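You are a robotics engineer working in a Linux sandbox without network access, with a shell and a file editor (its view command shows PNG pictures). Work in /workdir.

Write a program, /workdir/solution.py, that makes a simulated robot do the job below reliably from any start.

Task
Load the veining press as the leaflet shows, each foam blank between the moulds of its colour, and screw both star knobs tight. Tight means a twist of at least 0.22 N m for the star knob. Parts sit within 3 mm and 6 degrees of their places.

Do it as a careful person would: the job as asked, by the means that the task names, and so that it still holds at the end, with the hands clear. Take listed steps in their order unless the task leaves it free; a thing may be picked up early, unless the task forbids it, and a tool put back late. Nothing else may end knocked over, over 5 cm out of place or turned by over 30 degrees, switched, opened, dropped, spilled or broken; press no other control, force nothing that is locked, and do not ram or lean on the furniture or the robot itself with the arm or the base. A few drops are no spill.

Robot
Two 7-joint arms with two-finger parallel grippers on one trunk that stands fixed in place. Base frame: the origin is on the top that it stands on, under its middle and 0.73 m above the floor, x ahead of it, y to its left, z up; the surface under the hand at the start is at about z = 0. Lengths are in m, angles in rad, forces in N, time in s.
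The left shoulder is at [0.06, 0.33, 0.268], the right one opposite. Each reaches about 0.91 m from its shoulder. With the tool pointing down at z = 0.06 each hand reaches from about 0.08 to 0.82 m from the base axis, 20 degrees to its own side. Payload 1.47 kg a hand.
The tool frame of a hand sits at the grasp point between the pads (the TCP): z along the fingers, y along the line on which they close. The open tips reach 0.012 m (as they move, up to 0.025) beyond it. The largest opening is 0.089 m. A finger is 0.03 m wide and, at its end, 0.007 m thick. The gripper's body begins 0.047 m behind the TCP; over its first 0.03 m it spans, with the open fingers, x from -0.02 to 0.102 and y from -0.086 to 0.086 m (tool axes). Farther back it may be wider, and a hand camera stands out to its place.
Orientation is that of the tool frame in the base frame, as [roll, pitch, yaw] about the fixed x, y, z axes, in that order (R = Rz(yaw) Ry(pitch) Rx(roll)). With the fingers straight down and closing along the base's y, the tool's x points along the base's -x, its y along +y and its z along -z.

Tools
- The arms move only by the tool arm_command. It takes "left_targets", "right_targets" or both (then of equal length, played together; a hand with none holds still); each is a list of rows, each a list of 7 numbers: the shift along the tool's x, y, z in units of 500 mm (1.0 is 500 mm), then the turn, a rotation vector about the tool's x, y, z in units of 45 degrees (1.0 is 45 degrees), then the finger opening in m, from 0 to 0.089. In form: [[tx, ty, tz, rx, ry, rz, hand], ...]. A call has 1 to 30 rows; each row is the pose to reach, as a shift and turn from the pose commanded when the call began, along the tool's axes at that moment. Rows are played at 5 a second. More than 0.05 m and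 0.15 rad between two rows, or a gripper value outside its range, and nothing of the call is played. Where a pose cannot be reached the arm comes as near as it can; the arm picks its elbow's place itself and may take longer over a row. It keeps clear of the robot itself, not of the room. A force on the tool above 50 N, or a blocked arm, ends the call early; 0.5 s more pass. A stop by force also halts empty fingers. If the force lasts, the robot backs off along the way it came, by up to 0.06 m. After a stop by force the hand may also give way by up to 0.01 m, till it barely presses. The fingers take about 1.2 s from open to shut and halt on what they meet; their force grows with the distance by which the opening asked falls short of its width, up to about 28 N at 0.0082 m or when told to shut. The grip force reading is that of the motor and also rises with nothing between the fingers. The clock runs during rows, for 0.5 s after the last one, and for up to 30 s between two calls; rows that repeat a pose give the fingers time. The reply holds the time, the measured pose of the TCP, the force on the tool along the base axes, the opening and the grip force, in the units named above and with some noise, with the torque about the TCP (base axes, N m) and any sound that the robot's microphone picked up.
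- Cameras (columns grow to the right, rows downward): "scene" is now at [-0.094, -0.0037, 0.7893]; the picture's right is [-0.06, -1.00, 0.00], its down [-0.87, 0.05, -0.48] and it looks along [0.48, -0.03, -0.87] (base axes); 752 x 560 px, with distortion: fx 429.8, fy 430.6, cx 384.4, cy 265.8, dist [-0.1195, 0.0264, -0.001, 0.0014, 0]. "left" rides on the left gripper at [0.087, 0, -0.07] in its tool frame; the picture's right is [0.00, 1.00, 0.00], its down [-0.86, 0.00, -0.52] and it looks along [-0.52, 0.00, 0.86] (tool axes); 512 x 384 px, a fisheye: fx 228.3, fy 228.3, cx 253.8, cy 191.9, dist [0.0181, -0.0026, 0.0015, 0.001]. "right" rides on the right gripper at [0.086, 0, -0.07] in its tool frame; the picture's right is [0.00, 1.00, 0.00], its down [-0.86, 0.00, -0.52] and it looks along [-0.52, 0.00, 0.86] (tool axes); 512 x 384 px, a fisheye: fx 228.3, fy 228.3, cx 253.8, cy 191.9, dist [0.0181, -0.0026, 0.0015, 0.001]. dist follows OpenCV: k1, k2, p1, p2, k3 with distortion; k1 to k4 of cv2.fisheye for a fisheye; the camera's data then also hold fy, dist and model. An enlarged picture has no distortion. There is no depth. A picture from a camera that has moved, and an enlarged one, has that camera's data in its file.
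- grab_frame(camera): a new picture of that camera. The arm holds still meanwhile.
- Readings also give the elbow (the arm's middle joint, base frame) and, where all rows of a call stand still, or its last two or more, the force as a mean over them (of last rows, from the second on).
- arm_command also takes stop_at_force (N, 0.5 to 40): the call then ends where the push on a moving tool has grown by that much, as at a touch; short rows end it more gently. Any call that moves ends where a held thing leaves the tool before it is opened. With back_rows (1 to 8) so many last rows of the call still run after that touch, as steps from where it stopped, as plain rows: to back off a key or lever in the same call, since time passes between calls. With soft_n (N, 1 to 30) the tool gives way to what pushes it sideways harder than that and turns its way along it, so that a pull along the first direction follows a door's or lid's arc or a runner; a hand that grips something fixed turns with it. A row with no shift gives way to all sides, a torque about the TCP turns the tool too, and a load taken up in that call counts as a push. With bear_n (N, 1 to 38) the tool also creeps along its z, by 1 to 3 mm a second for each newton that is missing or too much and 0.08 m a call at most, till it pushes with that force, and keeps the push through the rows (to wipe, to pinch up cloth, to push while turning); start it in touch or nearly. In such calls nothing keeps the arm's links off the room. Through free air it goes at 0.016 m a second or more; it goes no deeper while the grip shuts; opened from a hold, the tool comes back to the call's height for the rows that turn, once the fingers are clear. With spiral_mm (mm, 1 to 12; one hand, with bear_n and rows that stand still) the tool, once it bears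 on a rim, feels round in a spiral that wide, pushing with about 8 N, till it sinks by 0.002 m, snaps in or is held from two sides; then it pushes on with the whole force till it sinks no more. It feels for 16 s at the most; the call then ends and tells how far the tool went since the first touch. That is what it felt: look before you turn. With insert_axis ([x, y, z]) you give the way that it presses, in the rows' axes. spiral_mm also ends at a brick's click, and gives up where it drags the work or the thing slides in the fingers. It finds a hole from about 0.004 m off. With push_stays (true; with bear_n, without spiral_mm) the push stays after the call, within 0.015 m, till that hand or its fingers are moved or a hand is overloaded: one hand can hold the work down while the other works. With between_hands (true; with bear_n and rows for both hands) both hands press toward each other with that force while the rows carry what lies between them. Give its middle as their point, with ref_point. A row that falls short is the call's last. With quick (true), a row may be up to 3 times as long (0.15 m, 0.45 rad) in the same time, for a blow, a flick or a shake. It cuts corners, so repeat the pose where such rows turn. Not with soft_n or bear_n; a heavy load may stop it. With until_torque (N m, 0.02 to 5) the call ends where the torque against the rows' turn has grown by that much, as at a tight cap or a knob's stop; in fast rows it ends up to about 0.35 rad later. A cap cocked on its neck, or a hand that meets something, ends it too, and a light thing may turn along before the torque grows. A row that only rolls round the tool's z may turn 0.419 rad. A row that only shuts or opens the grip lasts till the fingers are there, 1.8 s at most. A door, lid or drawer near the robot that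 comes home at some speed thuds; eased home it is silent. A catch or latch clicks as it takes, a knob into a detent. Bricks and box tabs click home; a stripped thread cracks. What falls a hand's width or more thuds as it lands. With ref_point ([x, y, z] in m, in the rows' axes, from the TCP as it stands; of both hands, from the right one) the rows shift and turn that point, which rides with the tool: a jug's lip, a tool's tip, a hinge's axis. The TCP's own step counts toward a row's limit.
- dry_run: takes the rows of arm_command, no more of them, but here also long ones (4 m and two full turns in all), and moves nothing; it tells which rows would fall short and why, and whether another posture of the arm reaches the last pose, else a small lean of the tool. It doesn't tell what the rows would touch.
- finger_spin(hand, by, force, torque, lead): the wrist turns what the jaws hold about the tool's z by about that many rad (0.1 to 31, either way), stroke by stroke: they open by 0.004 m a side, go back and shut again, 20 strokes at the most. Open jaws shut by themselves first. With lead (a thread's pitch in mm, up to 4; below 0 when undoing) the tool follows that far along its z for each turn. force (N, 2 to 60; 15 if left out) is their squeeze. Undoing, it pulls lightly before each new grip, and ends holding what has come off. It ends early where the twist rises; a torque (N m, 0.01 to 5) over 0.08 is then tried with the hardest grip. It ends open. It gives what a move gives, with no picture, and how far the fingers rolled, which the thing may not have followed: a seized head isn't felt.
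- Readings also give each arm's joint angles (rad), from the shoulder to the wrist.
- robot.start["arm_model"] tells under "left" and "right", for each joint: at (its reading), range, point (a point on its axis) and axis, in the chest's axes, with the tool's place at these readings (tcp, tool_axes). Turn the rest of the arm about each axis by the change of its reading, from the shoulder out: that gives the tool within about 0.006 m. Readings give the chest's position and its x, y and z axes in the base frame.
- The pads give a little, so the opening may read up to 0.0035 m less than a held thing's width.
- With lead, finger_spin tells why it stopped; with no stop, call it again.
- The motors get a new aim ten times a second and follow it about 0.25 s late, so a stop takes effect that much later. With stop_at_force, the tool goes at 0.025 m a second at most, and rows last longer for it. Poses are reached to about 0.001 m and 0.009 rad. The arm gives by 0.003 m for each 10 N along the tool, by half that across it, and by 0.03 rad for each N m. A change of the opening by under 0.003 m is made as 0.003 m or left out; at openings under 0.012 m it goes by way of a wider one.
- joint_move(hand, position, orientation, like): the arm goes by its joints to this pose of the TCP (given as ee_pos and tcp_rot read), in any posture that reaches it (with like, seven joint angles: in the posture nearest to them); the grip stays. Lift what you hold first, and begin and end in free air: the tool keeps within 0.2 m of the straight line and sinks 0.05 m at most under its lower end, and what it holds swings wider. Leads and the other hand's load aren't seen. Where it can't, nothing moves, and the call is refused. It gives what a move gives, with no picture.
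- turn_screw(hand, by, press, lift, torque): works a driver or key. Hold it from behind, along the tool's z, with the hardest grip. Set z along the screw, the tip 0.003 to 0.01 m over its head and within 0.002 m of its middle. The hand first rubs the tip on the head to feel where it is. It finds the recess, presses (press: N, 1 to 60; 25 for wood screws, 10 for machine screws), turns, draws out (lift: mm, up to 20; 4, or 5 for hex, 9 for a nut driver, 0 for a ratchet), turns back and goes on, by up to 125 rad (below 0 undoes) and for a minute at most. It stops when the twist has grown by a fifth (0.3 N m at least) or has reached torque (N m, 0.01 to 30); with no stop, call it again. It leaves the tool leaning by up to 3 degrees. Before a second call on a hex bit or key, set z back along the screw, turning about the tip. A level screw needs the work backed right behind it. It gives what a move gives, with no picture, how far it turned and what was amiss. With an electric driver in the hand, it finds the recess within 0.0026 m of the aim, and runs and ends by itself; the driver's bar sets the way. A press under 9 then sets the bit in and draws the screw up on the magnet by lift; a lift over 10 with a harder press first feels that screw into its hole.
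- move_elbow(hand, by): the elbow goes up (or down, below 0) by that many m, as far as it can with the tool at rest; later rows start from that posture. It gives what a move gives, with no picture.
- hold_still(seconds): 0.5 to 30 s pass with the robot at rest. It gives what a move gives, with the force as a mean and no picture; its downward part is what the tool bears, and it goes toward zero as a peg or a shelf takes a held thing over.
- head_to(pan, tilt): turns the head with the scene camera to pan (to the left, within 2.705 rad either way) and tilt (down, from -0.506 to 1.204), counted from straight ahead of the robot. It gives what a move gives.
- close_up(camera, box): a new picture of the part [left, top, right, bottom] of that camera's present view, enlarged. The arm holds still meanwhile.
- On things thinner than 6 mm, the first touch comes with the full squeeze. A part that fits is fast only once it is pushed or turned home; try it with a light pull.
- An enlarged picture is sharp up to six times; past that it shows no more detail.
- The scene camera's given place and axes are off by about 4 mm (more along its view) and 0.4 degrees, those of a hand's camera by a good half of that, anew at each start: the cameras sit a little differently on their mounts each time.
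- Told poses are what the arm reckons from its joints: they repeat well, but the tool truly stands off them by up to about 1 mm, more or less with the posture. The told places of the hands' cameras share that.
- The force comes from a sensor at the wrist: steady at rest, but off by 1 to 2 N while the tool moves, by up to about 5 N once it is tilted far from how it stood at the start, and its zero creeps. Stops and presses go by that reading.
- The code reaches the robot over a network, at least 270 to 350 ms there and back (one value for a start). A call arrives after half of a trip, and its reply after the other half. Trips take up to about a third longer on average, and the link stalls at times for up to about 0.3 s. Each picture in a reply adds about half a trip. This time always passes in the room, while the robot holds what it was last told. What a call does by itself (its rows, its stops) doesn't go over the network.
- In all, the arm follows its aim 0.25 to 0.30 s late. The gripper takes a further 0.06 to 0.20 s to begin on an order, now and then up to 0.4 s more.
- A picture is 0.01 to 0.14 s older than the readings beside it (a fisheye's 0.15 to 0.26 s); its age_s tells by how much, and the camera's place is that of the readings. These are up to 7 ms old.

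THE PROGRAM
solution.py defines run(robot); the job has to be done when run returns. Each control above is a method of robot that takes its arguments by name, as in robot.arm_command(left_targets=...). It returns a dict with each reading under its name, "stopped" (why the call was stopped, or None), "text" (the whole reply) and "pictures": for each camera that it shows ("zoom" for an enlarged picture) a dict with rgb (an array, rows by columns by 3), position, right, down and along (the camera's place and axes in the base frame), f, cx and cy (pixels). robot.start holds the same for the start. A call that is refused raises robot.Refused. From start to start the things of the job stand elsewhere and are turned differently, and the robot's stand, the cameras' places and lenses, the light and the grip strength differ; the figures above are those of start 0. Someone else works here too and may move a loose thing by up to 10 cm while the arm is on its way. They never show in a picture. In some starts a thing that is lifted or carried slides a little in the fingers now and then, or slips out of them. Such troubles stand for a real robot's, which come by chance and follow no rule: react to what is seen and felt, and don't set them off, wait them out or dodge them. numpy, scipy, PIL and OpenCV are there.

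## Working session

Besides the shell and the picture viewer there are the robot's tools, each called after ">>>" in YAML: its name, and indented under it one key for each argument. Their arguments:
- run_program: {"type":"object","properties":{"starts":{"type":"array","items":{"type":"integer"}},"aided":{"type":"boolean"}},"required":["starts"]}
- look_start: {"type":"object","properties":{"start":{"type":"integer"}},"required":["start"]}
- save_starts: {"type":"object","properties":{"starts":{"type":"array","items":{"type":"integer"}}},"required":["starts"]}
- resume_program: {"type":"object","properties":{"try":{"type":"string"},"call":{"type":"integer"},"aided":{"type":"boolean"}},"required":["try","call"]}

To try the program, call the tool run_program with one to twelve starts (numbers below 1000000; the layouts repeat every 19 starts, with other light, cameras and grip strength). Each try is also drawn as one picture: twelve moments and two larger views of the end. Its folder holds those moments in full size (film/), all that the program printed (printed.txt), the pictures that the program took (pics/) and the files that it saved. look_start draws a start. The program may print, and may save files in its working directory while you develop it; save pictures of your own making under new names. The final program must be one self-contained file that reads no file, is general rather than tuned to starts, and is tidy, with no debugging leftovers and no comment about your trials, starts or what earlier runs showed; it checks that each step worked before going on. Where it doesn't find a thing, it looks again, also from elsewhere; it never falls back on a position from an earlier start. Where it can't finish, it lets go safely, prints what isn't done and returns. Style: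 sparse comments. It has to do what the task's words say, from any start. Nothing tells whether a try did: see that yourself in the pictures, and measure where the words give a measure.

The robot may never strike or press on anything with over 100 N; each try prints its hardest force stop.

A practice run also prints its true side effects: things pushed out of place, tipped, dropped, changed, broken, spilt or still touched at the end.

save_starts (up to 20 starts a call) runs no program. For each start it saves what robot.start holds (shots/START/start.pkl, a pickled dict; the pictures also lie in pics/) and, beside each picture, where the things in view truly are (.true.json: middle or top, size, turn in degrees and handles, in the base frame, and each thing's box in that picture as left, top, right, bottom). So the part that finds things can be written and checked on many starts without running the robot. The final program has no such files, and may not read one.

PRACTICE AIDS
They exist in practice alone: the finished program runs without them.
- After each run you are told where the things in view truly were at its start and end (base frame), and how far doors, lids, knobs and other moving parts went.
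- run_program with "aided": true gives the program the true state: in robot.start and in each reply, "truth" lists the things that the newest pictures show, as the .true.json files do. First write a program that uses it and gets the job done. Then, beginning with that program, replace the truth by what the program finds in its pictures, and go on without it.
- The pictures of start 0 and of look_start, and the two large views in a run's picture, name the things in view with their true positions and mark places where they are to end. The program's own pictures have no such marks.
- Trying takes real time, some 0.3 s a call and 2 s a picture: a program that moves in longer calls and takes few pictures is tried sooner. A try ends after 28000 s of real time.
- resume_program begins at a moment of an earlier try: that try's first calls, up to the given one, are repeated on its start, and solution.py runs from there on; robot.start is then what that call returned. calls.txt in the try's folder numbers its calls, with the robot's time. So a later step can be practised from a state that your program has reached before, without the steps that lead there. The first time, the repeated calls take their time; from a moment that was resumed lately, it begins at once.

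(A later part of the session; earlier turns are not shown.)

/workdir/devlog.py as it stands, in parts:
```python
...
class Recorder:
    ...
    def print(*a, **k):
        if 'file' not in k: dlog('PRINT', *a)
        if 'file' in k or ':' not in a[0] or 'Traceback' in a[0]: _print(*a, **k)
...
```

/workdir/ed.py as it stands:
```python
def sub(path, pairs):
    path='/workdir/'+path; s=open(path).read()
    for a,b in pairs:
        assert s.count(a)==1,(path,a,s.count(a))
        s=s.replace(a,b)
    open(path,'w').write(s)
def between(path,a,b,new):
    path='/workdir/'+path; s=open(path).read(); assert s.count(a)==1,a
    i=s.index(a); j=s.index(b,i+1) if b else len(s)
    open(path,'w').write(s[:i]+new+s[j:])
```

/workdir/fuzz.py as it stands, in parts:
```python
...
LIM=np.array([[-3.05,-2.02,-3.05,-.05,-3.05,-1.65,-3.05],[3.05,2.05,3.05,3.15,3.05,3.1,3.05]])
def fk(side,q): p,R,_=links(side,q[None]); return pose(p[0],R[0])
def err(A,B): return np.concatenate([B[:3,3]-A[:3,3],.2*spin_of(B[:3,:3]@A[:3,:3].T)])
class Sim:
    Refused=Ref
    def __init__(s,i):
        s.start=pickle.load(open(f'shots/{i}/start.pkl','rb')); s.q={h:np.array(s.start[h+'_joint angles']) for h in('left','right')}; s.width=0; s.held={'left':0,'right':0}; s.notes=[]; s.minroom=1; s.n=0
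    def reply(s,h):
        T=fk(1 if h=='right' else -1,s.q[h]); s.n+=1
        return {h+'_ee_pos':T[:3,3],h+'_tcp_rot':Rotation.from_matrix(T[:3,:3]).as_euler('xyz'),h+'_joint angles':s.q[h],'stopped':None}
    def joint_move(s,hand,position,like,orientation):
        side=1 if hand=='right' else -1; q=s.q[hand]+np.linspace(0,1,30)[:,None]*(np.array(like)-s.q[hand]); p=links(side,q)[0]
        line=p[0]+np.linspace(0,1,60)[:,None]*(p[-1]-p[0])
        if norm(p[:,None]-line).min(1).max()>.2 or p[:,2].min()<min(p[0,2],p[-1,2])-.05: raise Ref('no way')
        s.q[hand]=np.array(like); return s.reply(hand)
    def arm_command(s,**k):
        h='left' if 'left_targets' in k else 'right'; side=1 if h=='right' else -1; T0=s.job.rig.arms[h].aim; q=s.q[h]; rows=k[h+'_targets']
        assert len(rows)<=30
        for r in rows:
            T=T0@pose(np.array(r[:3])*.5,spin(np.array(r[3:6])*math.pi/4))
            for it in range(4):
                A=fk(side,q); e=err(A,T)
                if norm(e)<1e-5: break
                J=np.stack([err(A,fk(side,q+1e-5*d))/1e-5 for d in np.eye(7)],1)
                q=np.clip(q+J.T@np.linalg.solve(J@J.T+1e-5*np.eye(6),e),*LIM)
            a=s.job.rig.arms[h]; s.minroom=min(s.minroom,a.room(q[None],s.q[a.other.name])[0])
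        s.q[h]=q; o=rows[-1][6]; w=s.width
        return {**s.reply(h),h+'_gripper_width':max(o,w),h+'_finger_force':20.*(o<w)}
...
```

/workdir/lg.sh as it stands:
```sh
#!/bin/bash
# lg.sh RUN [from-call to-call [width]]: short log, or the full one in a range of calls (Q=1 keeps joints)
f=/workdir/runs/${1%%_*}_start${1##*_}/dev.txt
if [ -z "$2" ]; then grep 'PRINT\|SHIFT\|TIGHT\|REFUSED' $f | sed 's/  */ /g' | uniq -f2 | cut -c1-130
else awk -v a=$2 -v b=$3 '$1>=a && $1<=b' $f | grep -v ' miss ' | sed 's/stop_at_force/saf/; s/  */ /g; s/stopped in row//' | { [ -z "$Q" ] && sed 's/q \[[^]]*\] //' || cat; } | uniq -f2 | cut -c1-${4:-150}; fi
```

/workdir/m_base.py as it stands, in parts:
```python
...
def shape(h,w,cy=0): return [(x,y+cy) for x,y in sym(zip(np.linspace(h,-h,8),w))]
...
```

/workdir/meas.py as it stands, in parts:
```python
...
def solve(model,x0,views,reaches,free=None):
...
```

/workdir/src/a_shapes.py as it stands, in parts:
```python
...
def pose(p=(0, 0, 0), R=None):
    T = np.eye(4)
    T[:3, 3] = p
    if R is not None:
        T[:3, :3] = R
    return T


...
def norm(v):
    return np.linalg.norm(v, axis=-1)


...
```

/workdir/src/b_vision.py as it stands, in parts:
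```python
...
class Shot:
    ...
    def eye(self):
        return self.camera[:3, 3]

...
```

```bash
cd /workdir && python - <<'E'
from ed import *
sub('fuzz.py',[("class Sim:","""def ik(side,q,T,n=4):
    for it in range(n):
        A=fk(side,q); e=err(A,T)
        if norm(e)<1e-5: break
        J=np.stack([err(A,fk(side,q+1e-5*d))/1e-5 for d in np.eye(7)],1)
        q=np.clip(q+J.T@np.linalg.solve(J@J.T+1e-5*np.eye(6),e),*LIM)
    return q
class Sim:"""),
("""            for it in range(4):
                A=fk(side,q); e=err(A,T)
                if norm(e)<1e-5: break
                J=np.stack([err(A,fk(side,q+1e-5*d))/1e-5 for d in np.eye(7)],1)
                q=np.clip(q+J.T@np.linalg.solve(J@J.T+1e-5*np.eye(6),e),*LIM)
""","            q=ik(side,q,T)\n"),
("s.q[hand]=np.array(like); return","s.q[hand]=ik(side,np.array(like),pose(position,Rotation.from_euler('xyz',orientation).as_matrix()),8); return")])
E
export OMP_NUM_THREADS=1 OPENBLAS_NUM_THREADS=1; time python fuzz.py 0 0-18 | cut -c1-260 | head -24;  python fuzz.py 1 19-56 | cut -c1-400 | head -12
```

```text
2 OK llmR lpmL lbR pbL ulmR upmL sR15 sL15 bR wR wL kR kR15 room 12 13s [] lower leaf mould: there is no clear way x1
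11 OK llmL lpmL lbL pbL ulmL upmL sR sL bR wR wR kR kR room 36 6s [] knob: there is no clear way x1
19 of 19
21 OK llmR lpmL lbR pbL ulmR upmL sR15 sR15 bR wR wL kR kR15 room 12 13s ['sleeve[ 186. -377.]u1', 'washer[ 346. -342.]u1', 'upper petal mould[383. 238.]u1'] lower leaf mould: there is no clear way x1
30 OK llmL lpmL lbL pbL ulmL upmL sL sR bR wR wR kR kR room 36 6s ['sleeve[414. 141.]u1', 'petal blank[306. 154.]u1', 'sleeve[ 328. -354.]u1'] knob: there is no clear way x1
33 FAIL llmL lpmL lbR pbL ulmL upmL sR sR room 39 13s ['bar[407.  23.]u1', 'lower leaf mould[316. 396.]u1', 'sleeve[ 478. -133.]u1'] bar: the bar cannot be taken x6
35 FAIL llmL lpmL pbL ulmL ulmL ulmL ulmL ulmL ulmL ulmL ulmL ulmL ulmL ulmL room 41 18s
40 OK llmR lpmL lbR pbL ulmR upmL sR15 sL15 bR wR wL kR kR15 room 13 11s ['washer[ 259. -285.]u1', 'lower petal mould[357. 396.]u1', 'knob[ 250. -361.]u1'] lower leaf mould: there is no clear way x1
44 OK llmL lpmL lbR pbL ulmL upmL sR sR bR wR wR kR kL room 11 6s ['lower leaf mould[315. 539.]u1', 'knob[ 261. -263.]u1', 'bar[148.  15.]u1'] knob: there is no clear way x3
49 OK llmL lpmL lbL pbL ulmL upmL sR sL bR wR wR kR kR room 36 6s ['lower petal mould[455. 343.]u1', 'petal blank[419. 100.]u1', 'sleeve[394. 143.]u1'] knob: there is no clear way x1
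51 FAIL llmR lpmL ulmL pbL upmL room 11 8s ['leaf blank[318. 213.]u1', 'washer[ 452. -234.]u1', 'lower leaf mould[236. 344.]u1'] leaf blank: the leaf blank cannot be taken x5
35 of 38
real	1m6.595s
user	2m5.843s
sys	0m0.258s
```

```bash
cd /workdir && ls runs/012_start8/film; python - <<'E'
import cv2,numpy as np,glob
fs=sorted(glob.glob('/workdir/runs/012_start8/film/*.png'))
im=cv2.imread('/workdir/runs/012_start8/film.png'); print(im.shape)
h=im.shape[0]; cv2.imwrite('/tmp/o.png',im[int(h*.55):])
E
```

```text
00_0s.png
01_33s.png
02_40s.png
03_53s.png
04_59s.png
05_72s.png
06_77s.png
07_94s.png
08_101s.png
09_118s.png
10_125s.png
11_134s.png
(1000, 1280, 3)
```

View /tmp/o.png

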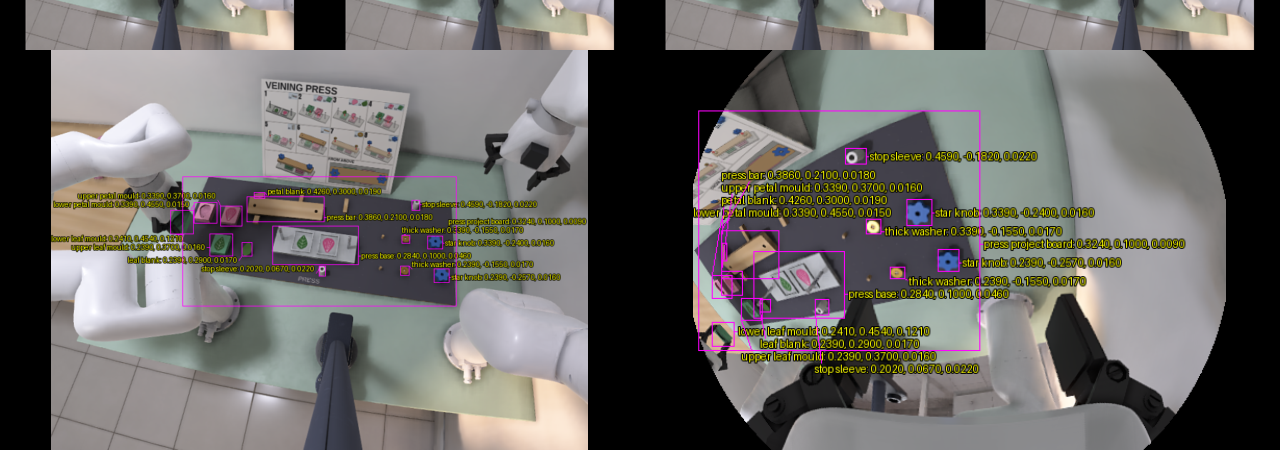

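```bash
cd /workdir && python - <<'E'
import cv2,numpy as np,glob
fs=sorted(glob.glob('/workdir/runs/012_start8/film/*.png'))
ims=[cv2.imread(f) for f in fs]; print(ims[0].shape)
h,w=ims[0].shape[:2]
out=[cv2.resize(im[int(h*.3):int(h*.55),int(w*.24):int(w*.5)],(300,216),interpolation=cv2.INTER_CUBIC) for im in ims]
cv2.imwrite('/tmp/o.png',np.vstack([np.hstack(out[i:i+4]) for i in (0,4,8)]))
E
./lg.sh 012_8 28 52 110 | grep -v 'thing\|gather\|MARK\|REFUSED\|PRINT' | head -20
```

```text
(400, 640, 3)
 28 71.9 . joint l [249.5 439.3 220. ] F [0.4, 0.3, -0.2] Mz 0.01 w 0.0888 0.1 
 30 77.4 . joint l [414.5 421.6 219.9] F [0.3, 0.0, -0.1] Mz 0.02 w 0.0888 0.0 
 32 85.3 . joint l [249.9 209.4 220.3] F [0.5, 0.1, 0.0] Mz 0.02 w 0.0888 0.0 
 34 89.0 . joint l [415.9 227.9 220.2] F [0.1, 0.1, -0.2] Mz 0.01 w 0.0888 0.1 
 36 94.3 . joint l [369.7 519.2 300.3] F [0.4, 0.1, -0.2] Mz 0.01 w 0.0888 0.0 
 37 97.1 . joint r [ 216.6 -225.2 219.7] F [0.1, -0.1, 0.3] Mz 0.0 w 0.0888 0.1 
 39 100.8 . joint r [ 387.4 -224.1 219.9] F [-0.1, -0.1, -0.1] Mz 0.0 w 0.0888 0.0 
 40 100.8 casts {'scene': array([-0.01, 0.08]), 'left': array([-0.04, 0.1 ]), 'right': array([0.01, 0.08])} sc
 41 105.5 . joint r [ 370.3 -320.3 300.3] F [0.0, -0.2, -0.1] Mz -0.01 w 0.0888 0.1 
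 42 109.7 . joint l [240.2 453.6 124.1] F [0.6, 0.2, 0.0] Mz 0.0 w 0.0888 0.1 
 43 111.2 . arm_c l 1 [240.5 453.9 124.2] F [0.6, 0.2, 0.0] Mz 0.0 w 0.0721 0.1 
 45 111.2 inspect lower leaf mould True [240.07 454.07 6.03] r[-0. 0. 0.55]
 46 113.7 . arm_c l 1 [240.4 454.5 114.6] F [0.3, -0.3, 0.3] Mz 0.01 w 0.0721 0.0 
 47 118.4 . arm_c l 8 {'saf': 5} [239.9 454.6 34.8] F [0.3, -0.1, -0.1] Mz 0.01 w 0.0721 0.1 
 48 119.9 . arm_c l 1 [239.9 454.6 34.9] F [0.4, -0.1, 0.6] Mz 0.0 w 0.0581 22.6 
 49 122.2 . arm_c l 7 [240.6 453.9 140.9] F [0.5, -0.1, -0.7] Mz 0.01 w 0.0581 22.6 
 49 122.2 picked lower leaf mould left cost 3.05 lean 0.0 open 0.072 hold [-0.61 0.36 28.86] r[2219.23 2214.05
```

View /tmp/o.png

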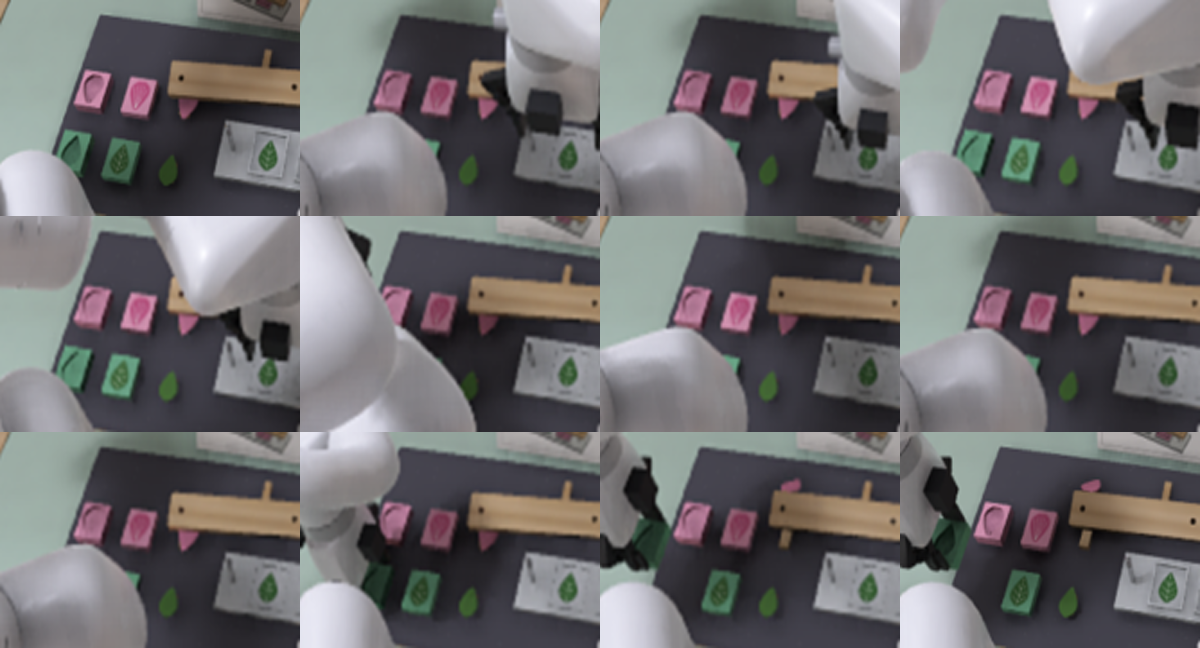

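```bash
cd /workdir && ls && wc -l src/*.py && cat build.sh
```

```text
build.sh
c1.npy
dev.py
dev.txt
devlog.py
ed.py
exp.py
fuzz.py
kin.py
lg.sh
m1.png
m2.png
m3.png
m_base.py
m_parts.py
meas.py
mfit.py
mkresume.py
mont.py
pics
resume.py
rp.py
runs
shots
solution.py
src
src_v0
start0
stats.py
t1.py
t2.py
t3.py
t4.py
tv.py
x1.py
xcore.py
xik.py
  305 src/a_shapes.py
  354 src/b_vision.py
  272 src/c_arm.py
  351 src/d_rig.py
  606 src/e_task.py
 1888 total
#!/bin/bash
# usage: build.sh [extra files]  -> solution.py
cd /workdir && cat src/[a-z]_*.py "$@" > solution.py && python -c "import ast;ast.parse(open('solution.py').read())"
```

```bash
cd /workdir && cat src/a_shapes.py
```

```text
"""Loads the veining press as its leaflet shows and screws both star knobs tight.

Parts are found and measured by fitting their edges to enlarged pictures. Lengths
are in m, except in the drawings of the parts, which are in mm.
"""
import functools
import itertools
import math
from collections import namedtuple
from contextlib import suppress

import cv2
import numpy as np
from numpy.lib.stride_tricks import sliding_window_view
from scipy.optimize import least_squares
from scipy.spatial import ConvexHull
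from scipy.spatial.transform import Rotation

MM = 0.001
UP = np.array([0.0, 0.0, 1.0])


# ---------------------------------------------------------------- geometry

def turn(axis, angle):
    angle = np.asarray(angle, float)
    R = np.zeros(angle.shape + (3, 3))
    i, j = (axis + 1) % 3, (axis + 2) % 3
    R[..., axis, axis] = 1
    R[..., i, i] = R[..., j, j] = np.cos(angle)
    R[..., j, i] = np.sin(angle)
    R[..., i, j] = -np.sin(angle)
    return R


def pose(p=(0, 0, 0), R=None):
    T = np.eye(4)
    T[:3, 3] = p
    if R is not None:
        T[:3, :3] = R
    return T


def inverse(T):
    return pose(-T[:3, :3].T @ T[:3, 3], T[:3, :3].T)


def carry(T, points):
    return np.asarray(points) @ T[:3, :3].T + T[:3, 3]


def shifted(T, by):
    return pose(T[:3, 3] + by, T[:3, :3])


def spin(vector):
    return Rotation.from_rotvec(vector).as_matrix()


def spin_of(R):
    return Rotation.from_matrix(R).as_rotvec()


def wrap(angle, period=2 * math.pi):
    return (angle + period / 2) % period - period / 2


def yaw_of(T):
    return math.atan2(T[1, 0], T[0, 0])


def norm(v):
    return np.linalg.norm(v, axis=-1)


def first(items):
    return items[0]


def rectangle(a, b, x=0.0, y=0.0):
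    return np.array([(a, b), (-a, b), (-a, -b), (a, -b)], float) + (x, y)


def circle(r, x=0.0, y=0.0, n=36):
    a = np.arange(n) * 2 * math.pi / n
    return np.stack([x + r * np.cos(a), y + r * np.sin(a)], 1)


def rounded(a, b, r):
    arc = circle(r, n=16)[:5]
    corners = rectangle(a - r, b - r)
    return np.concatenate([c + arc @ turn(2, k * math.pi / 2)[:2, :2].T for k, c in enumerate(corners)])


def outline(half_length, half_widths):
    side = np.stack([np.linspace(half_length, -half_length, len(half_widths)), half_widths], 1)
    return np.concatenate([side, side[::-1] * (1, -1)])


def lift(polygon, z):
    return np.column_stack([polygon, np.full(len(polygon), float(z))])


class Solid:
    """A convex body, given by its corners."""

    def __init__(self, corners, planes=None):
        self.corners = np.asarray(corners, float)
        if planes is None:
            planes = np.unique(ConvexHull(self.corners).equations.round(7), axis=0)
        self.planes = planes

    def at(self, T):
        return Solid(carry(T, self.corners), self.planes @ inverse(T))

    def hides(self, eye, points):
        near = self.planes[:, :3] @ eye + self.planes[:, 3] + 0.3 * MM
        far = points @ self.planes[:, :3].T + self.planes[:, 3] + 0.3 * MM
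        t = near / np.where(near == far, 1e-12, near - far)
        enter = np.where((near > 0) & (far <= 0), t, 0).max(1)
        leave = np.where((near <= 0) & (far > 0), t, 1).min(1)
        return (enter < leave) & ~((near > 0) & (far > 0)).any(1)


class Mouth(Solid):
    """An opening in a top: it hides what lies under that top and is not seen through it."""

    def hides(self, eye, points):
        return (points[:, 2] < self.corners[:, 2].min()) & ~super().hides(eye, points)


# ---------------------------------------------------------------- the parts

# log(red / green), log(blue / green)
COLOURS = {
    'board': (0.07, 0.03), 'white': (0.03, -0.07), 'wood': (0.24, -0.37), 'brass': (0.25, -0.8),
    'blue': (-0.48, 0.47), 'leaf mould': (-0.38, -0.29), 'petal mould': (0.44, 0.12),
    'leaf print': (-0.37, -0.68), 'petal print': (0.85, 0.3),
    'leaf blank': (-0.37, -0.78), 'petal blank': (0.52, 0.16),
}
PRINTS = {'leaf': outline(23, [0.2, 5.2, 9.5, 12.8, 15.05, 15.05, 11.5, 3.05]),
          'petal': outline(23, [7, 14.6, 17.1, 16.55, 14.25, 11, 7.25, 3.05])}
BLANKS = {'leaf': outline(22.4, [0.3, 5, 9.15, 12.3, 14.48, 14.48, 11.08, 2.84]),
          'petal': outline(22.4, [6.86, 14.2, 16.5, 16, 13.7, 10.6, 6.9, 2.8])}
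CAVITIES = {'leaf': outline(23.9, [0.8, 5.9, 10.4, 13.8, 16, 15.9, 12.2, 3.4]),
            'petal': outline(23.9, [7.3, 15.3, 18, 17.5, 15.2, 11.9, 7.9, 3.5])}
POCKETS = {'leaf': 37, 'petal': -37}
STUDS = (95, -95)


class Shape:
    """A part's edges, solids and colours, with the origin under its middle."""

    def __init__(self, name, count=1, period=2 * math.pi, grain=0.7, step=2.5, flip=False):
        self.name, self.count, self.period, self.flip = name, count, period, flip
        self.grain, self.step = grain * MM, step
        self.rows, self.solids, self.paints = [], [], []
        self.rests = [np.eye(3)] + [turn(1, math.pi)] * flip

    def edge(self, a, b, face, other, crease):
        """An edge between two faces; crease is its weight where both are in view."""
        n = max(1, round(norm(b - a) / self.step))
        for k in range(n):
            self.rows.append([*(a + (b - a) * (k + 0.5) / n) * MM, *(b - a) / norm(b - a), *face, *other, crease])

    def rim(self, polygon, z, up, side, crease):
        points = lift(polygon, z)
        for a, b in zip(points, np.roll(points, -1, 0)):
            if norm(b - a) > 0.65:
                out = np.cross(b - a, UP) / norm(b - a)
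                self.edge(a, b, up * UP, side * out if side else up * UP, crease)
        return self

    def solid(self, polygon, low, high):
        self.solids.append(Solid(np.concatenate([lift(polygon, low), lift(polygon, high)]) * MM))
        return self

    def sides(self, polygon, low, high):
        along = np.roll(polygon, -1, 0) - polygon
        out = lift(along[:, ::-1] * (1, -1) / norm(along)[:, None], 0)
        for k, p in enumerate(polygon):
            self.edge(np.append(p, low), np.append(p, high), out[k - 1], out[k], 0)
        return self

    def prism(self, polygon, low, high, crease=0.4):
        self.rim(polygon, high, 1, 1, crease).rim(polygon, low, -1, 1, crease)
        return self.sides(polygon, low, high).solid(polygon, low, high)

    def hole(self, polygon, z, up=1):
        return self.rim(polygon, z, up, -1, 1)

    def paint(self, colour, polygon, z):
        self.paints.append((colour, lift(polygon, z) * MM))
        return self

    def rest(self, *turns):
        """Adds other ways in which the part can lie, those nearest to upright first."""
        self.rests += turns
        return self

    def done(self):
        rows = np.array(self.rows)
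        self.points, self.tangents, self.faces, self.others = np.split(rows[:, :12], 4, 1)
        self.creases = rows[:, 12]
        self.corners = np.concatenate([s.corners for s in self.solids])
        self.size = np.append(np.ptp(self.corners[:, :2], axis=0), self.corners[:, 2].max())
        self.middle = UP * self.size[2] / 2
        self.radius = norm(self.corners - self.middle).max()
        return self


def draw_parts():
    block = rectangle(29, 24)
    margin = np.concatenate([rectangle(25, 20), rectangle(15, 21), rectangle(26.5, 13)])
    base = Shape('base', grain=1.5, step=3).prism(rectangle(42.45, 117.5), 0.65, 11.1, 0.3)
    base.paint('white', np.concatenate([rectangle(x, y) for x in (20, 35) for y in (72, 90, 110)]), 12)
    parts, side, over = [base], turn(1, math.pi / 2), turn(1, math.pi)
    sides = [side @ turn(2, k * math.pi / 2) for k in range(4)]
    for kind, y in POCKETS.items():
        inside = np.concatenate([PRINTS[kind] * s for s in (0.35, 0.55, 0.75)])
        base.rim(PRINTS[kind] + (0, y), 12, 1, 0, 1.5).paint(kind + ' print', inside + (0, y), 12)
        base.rim(rectangle(29.68, 24.68, y=y), 16.85, 1, -1, 0.3).rim(rectangle(32.75, 27.75, y=y), 16.85, 1, 1, 0)
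        for s in (1, -1):
            base.solid(rectangle(1.5, 27.7, s * 31.2, y), 12, 17).solid(rectangle(32.7, 1.5, 0, y + s * 26.2), 12, 17)
        lower = Shape(f'lower {kind} mould').prism(block, 0.65, 18).hole(CAVITIES[kind], 18)
        lower.paint(kind + ' mould', margin, 18).paint(kind + ' mould', inside, 18)
        upper = Shape(f'upper {kind} mould').prism(block, 6.3, 18.3, 0).solid(PRINTS[kind], 0, 7)
        upper.rim(PRINTS[kind], 0, -1, 1, 0.4)
        upper.rim(PRINTS[kind], 19, 1, 0, 1.5).paint(kind + ' mould', margin, 19).paint(kind + ' print', inside, 19)
        blank = Shape(f'{kind} blank', flip=True).prism(BLANKS[kind], 0, 2, 0.2).paint(kind + ' blank', inside, 2)
        parts += [lower.rest(*sides, over), upper.rest(*sides, over), blank]
    for y in STUDS:
        base.sides(circle(4, y=y), 14, 77).solid(circle(4, y=y, n=12), 12, 79).rim(circle(3, y=y, n=16), 79.1, 1, 0, 1)

    sleeve = Shape('sleeve', 2, 0, 0.6, flip=True).prism(circle(9), 0, 32).paint('white', circle(7), 32)
    sleeve.hole(circle(4.55), 32).hole(circle(4.55), 0, -1).rest(side)
    washer = Shape('washer', 2, 0, 0.6, 1.2, flip=True).solid(circle(12), 0, 5).paint('brass', circle(8.5), 5)
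    washer.rim(circle(11.8), 5, 1, 0, 1).rim(circle(11.8), 0, -1, 0, 1)
    washer.hole(circle(4.3), 5).hole(circle(4.3), 0, -1)
    bar = Shape('bar', 1, math.pi, 1.4, 4, flip=True).prism(rounded(26, 115, 4), 0, 12, 0.2)
    bar.paint('wood', np.concatenate([rectangle(15, y) for y in range(10, 111, 20)]), 12)
    for y in STUDS:
        bar.hole(circle(4.8, y=y, n=24), 12).hole(circle(4.8, y=y, n=24), 0, -1)
    star = circle(1, n=72) * (17.25 - 2.75 * np.cos(np.arange(72) * math.pi / 6))[:, None]
    knob = Shape('knob', 2, math.pi / 3).rim(star, 20, 1, 1, 0.4).rim(star, 8, -1, 1, 0.4).sides(star, 8, 20)
    knob.hole(circle(4.3), 20).hole(circle(4.3), 0, -1).prism(circle(9), 0, 8).solid(circle(14.5, n=12), 8, 20)
    for k in range(3):
        knob.solid(star[np.add.outer([6 + 12 * k, 42 + 12 * k], range(-3, 4)).ravel() % 72], 8, 20)
    knob.paint('blue', circle(10), 20).rest(side, over)
    board = Shape('board', 1, math.pi, 4, 15).prism(rectangle(160, 400), 0, 6, 0)
    board.paint('board', np.concatenate([rectangle(x, y) for x in (40, 140) for y in range(140, 400, 30)]), 6)
    return {s.name: s.done() for s in parts + [sleeve, washer, bar, knob, board]}


def draw_holders():
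    """The stands, rests and pegs that are fixed on the board, and the leaflet behind it."""
    holders = Shape('holders')
    for x, y in ((-85, 70), (15, -70)):
        holders.prism(rectangle(17, 8.5, x, 190), 6, 16).prism(circle(8, x, -255, 8), 6, 14)
        holders.prism(rectangle(30, 6, 105, y), 6, 16)
    for x in (-85, 15):
        holders.prism(circle(3.5, x, -255, 8), 14, 19).prism(circle(4, x, -190, 8), 6, 18)
    section = ((0.165, 0), (0.315, 0.27), (0.38, 0.27), (0.38, 0))
    holders.solids.append(Solid([(x, y, z) for y in (-0.3, 0.3) for x, z in section]))
    return holders.done()


SHAPES, HOLDERS, STANDS = draw_parts(), draw_holders(), 6


class Thing:
    def __init__(self, shape, T):
        self.shape, self.T = shape, T

    @property
    def middle(self):
        return carry(self.T, self.shape.middle)

    def solids(self):
        return [s.at(self.T) for s in self.shape.solids]

    def shadows(self):
        """The solids with all the room under them: what a hand coming from above has to miss."""
        return [Solid(np.concatenate([s.corners, s.corners - 0.2 * UP])) for s in self.solids()]


def assembly(base, parts):
    """The shape of the base together with the parts that lie on it."""
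    whole = Shape('base', grain=1.5)
    for part in [Thing(base, np.eye(4)), *parts]:
        shape, R = part.shape, part.T[:3, :3].T
        rows = [carry(part.T, shape.points), shape.tangents @ R, shape.faces @ R, shape.others @ R, shape.creases]
        whole.rows += list(np.column_stack(rows))
        whole.solids += part.solids()
    whole.paints = base.paints[:1] if parts else base.paints
    return whole.done()


def clearance(points, solids, most=0.02):
    low, high = points.min(0) - most, points.max(0) + most
    for solid in solids:
        if (solid.corners.max(0) > low).all() and (solid.corners.min(0) < high).all():
            most = min(most, (points @ solid.planes[:, :3].T + solid.planes[:, 3]).max(1).min())
    return most
```

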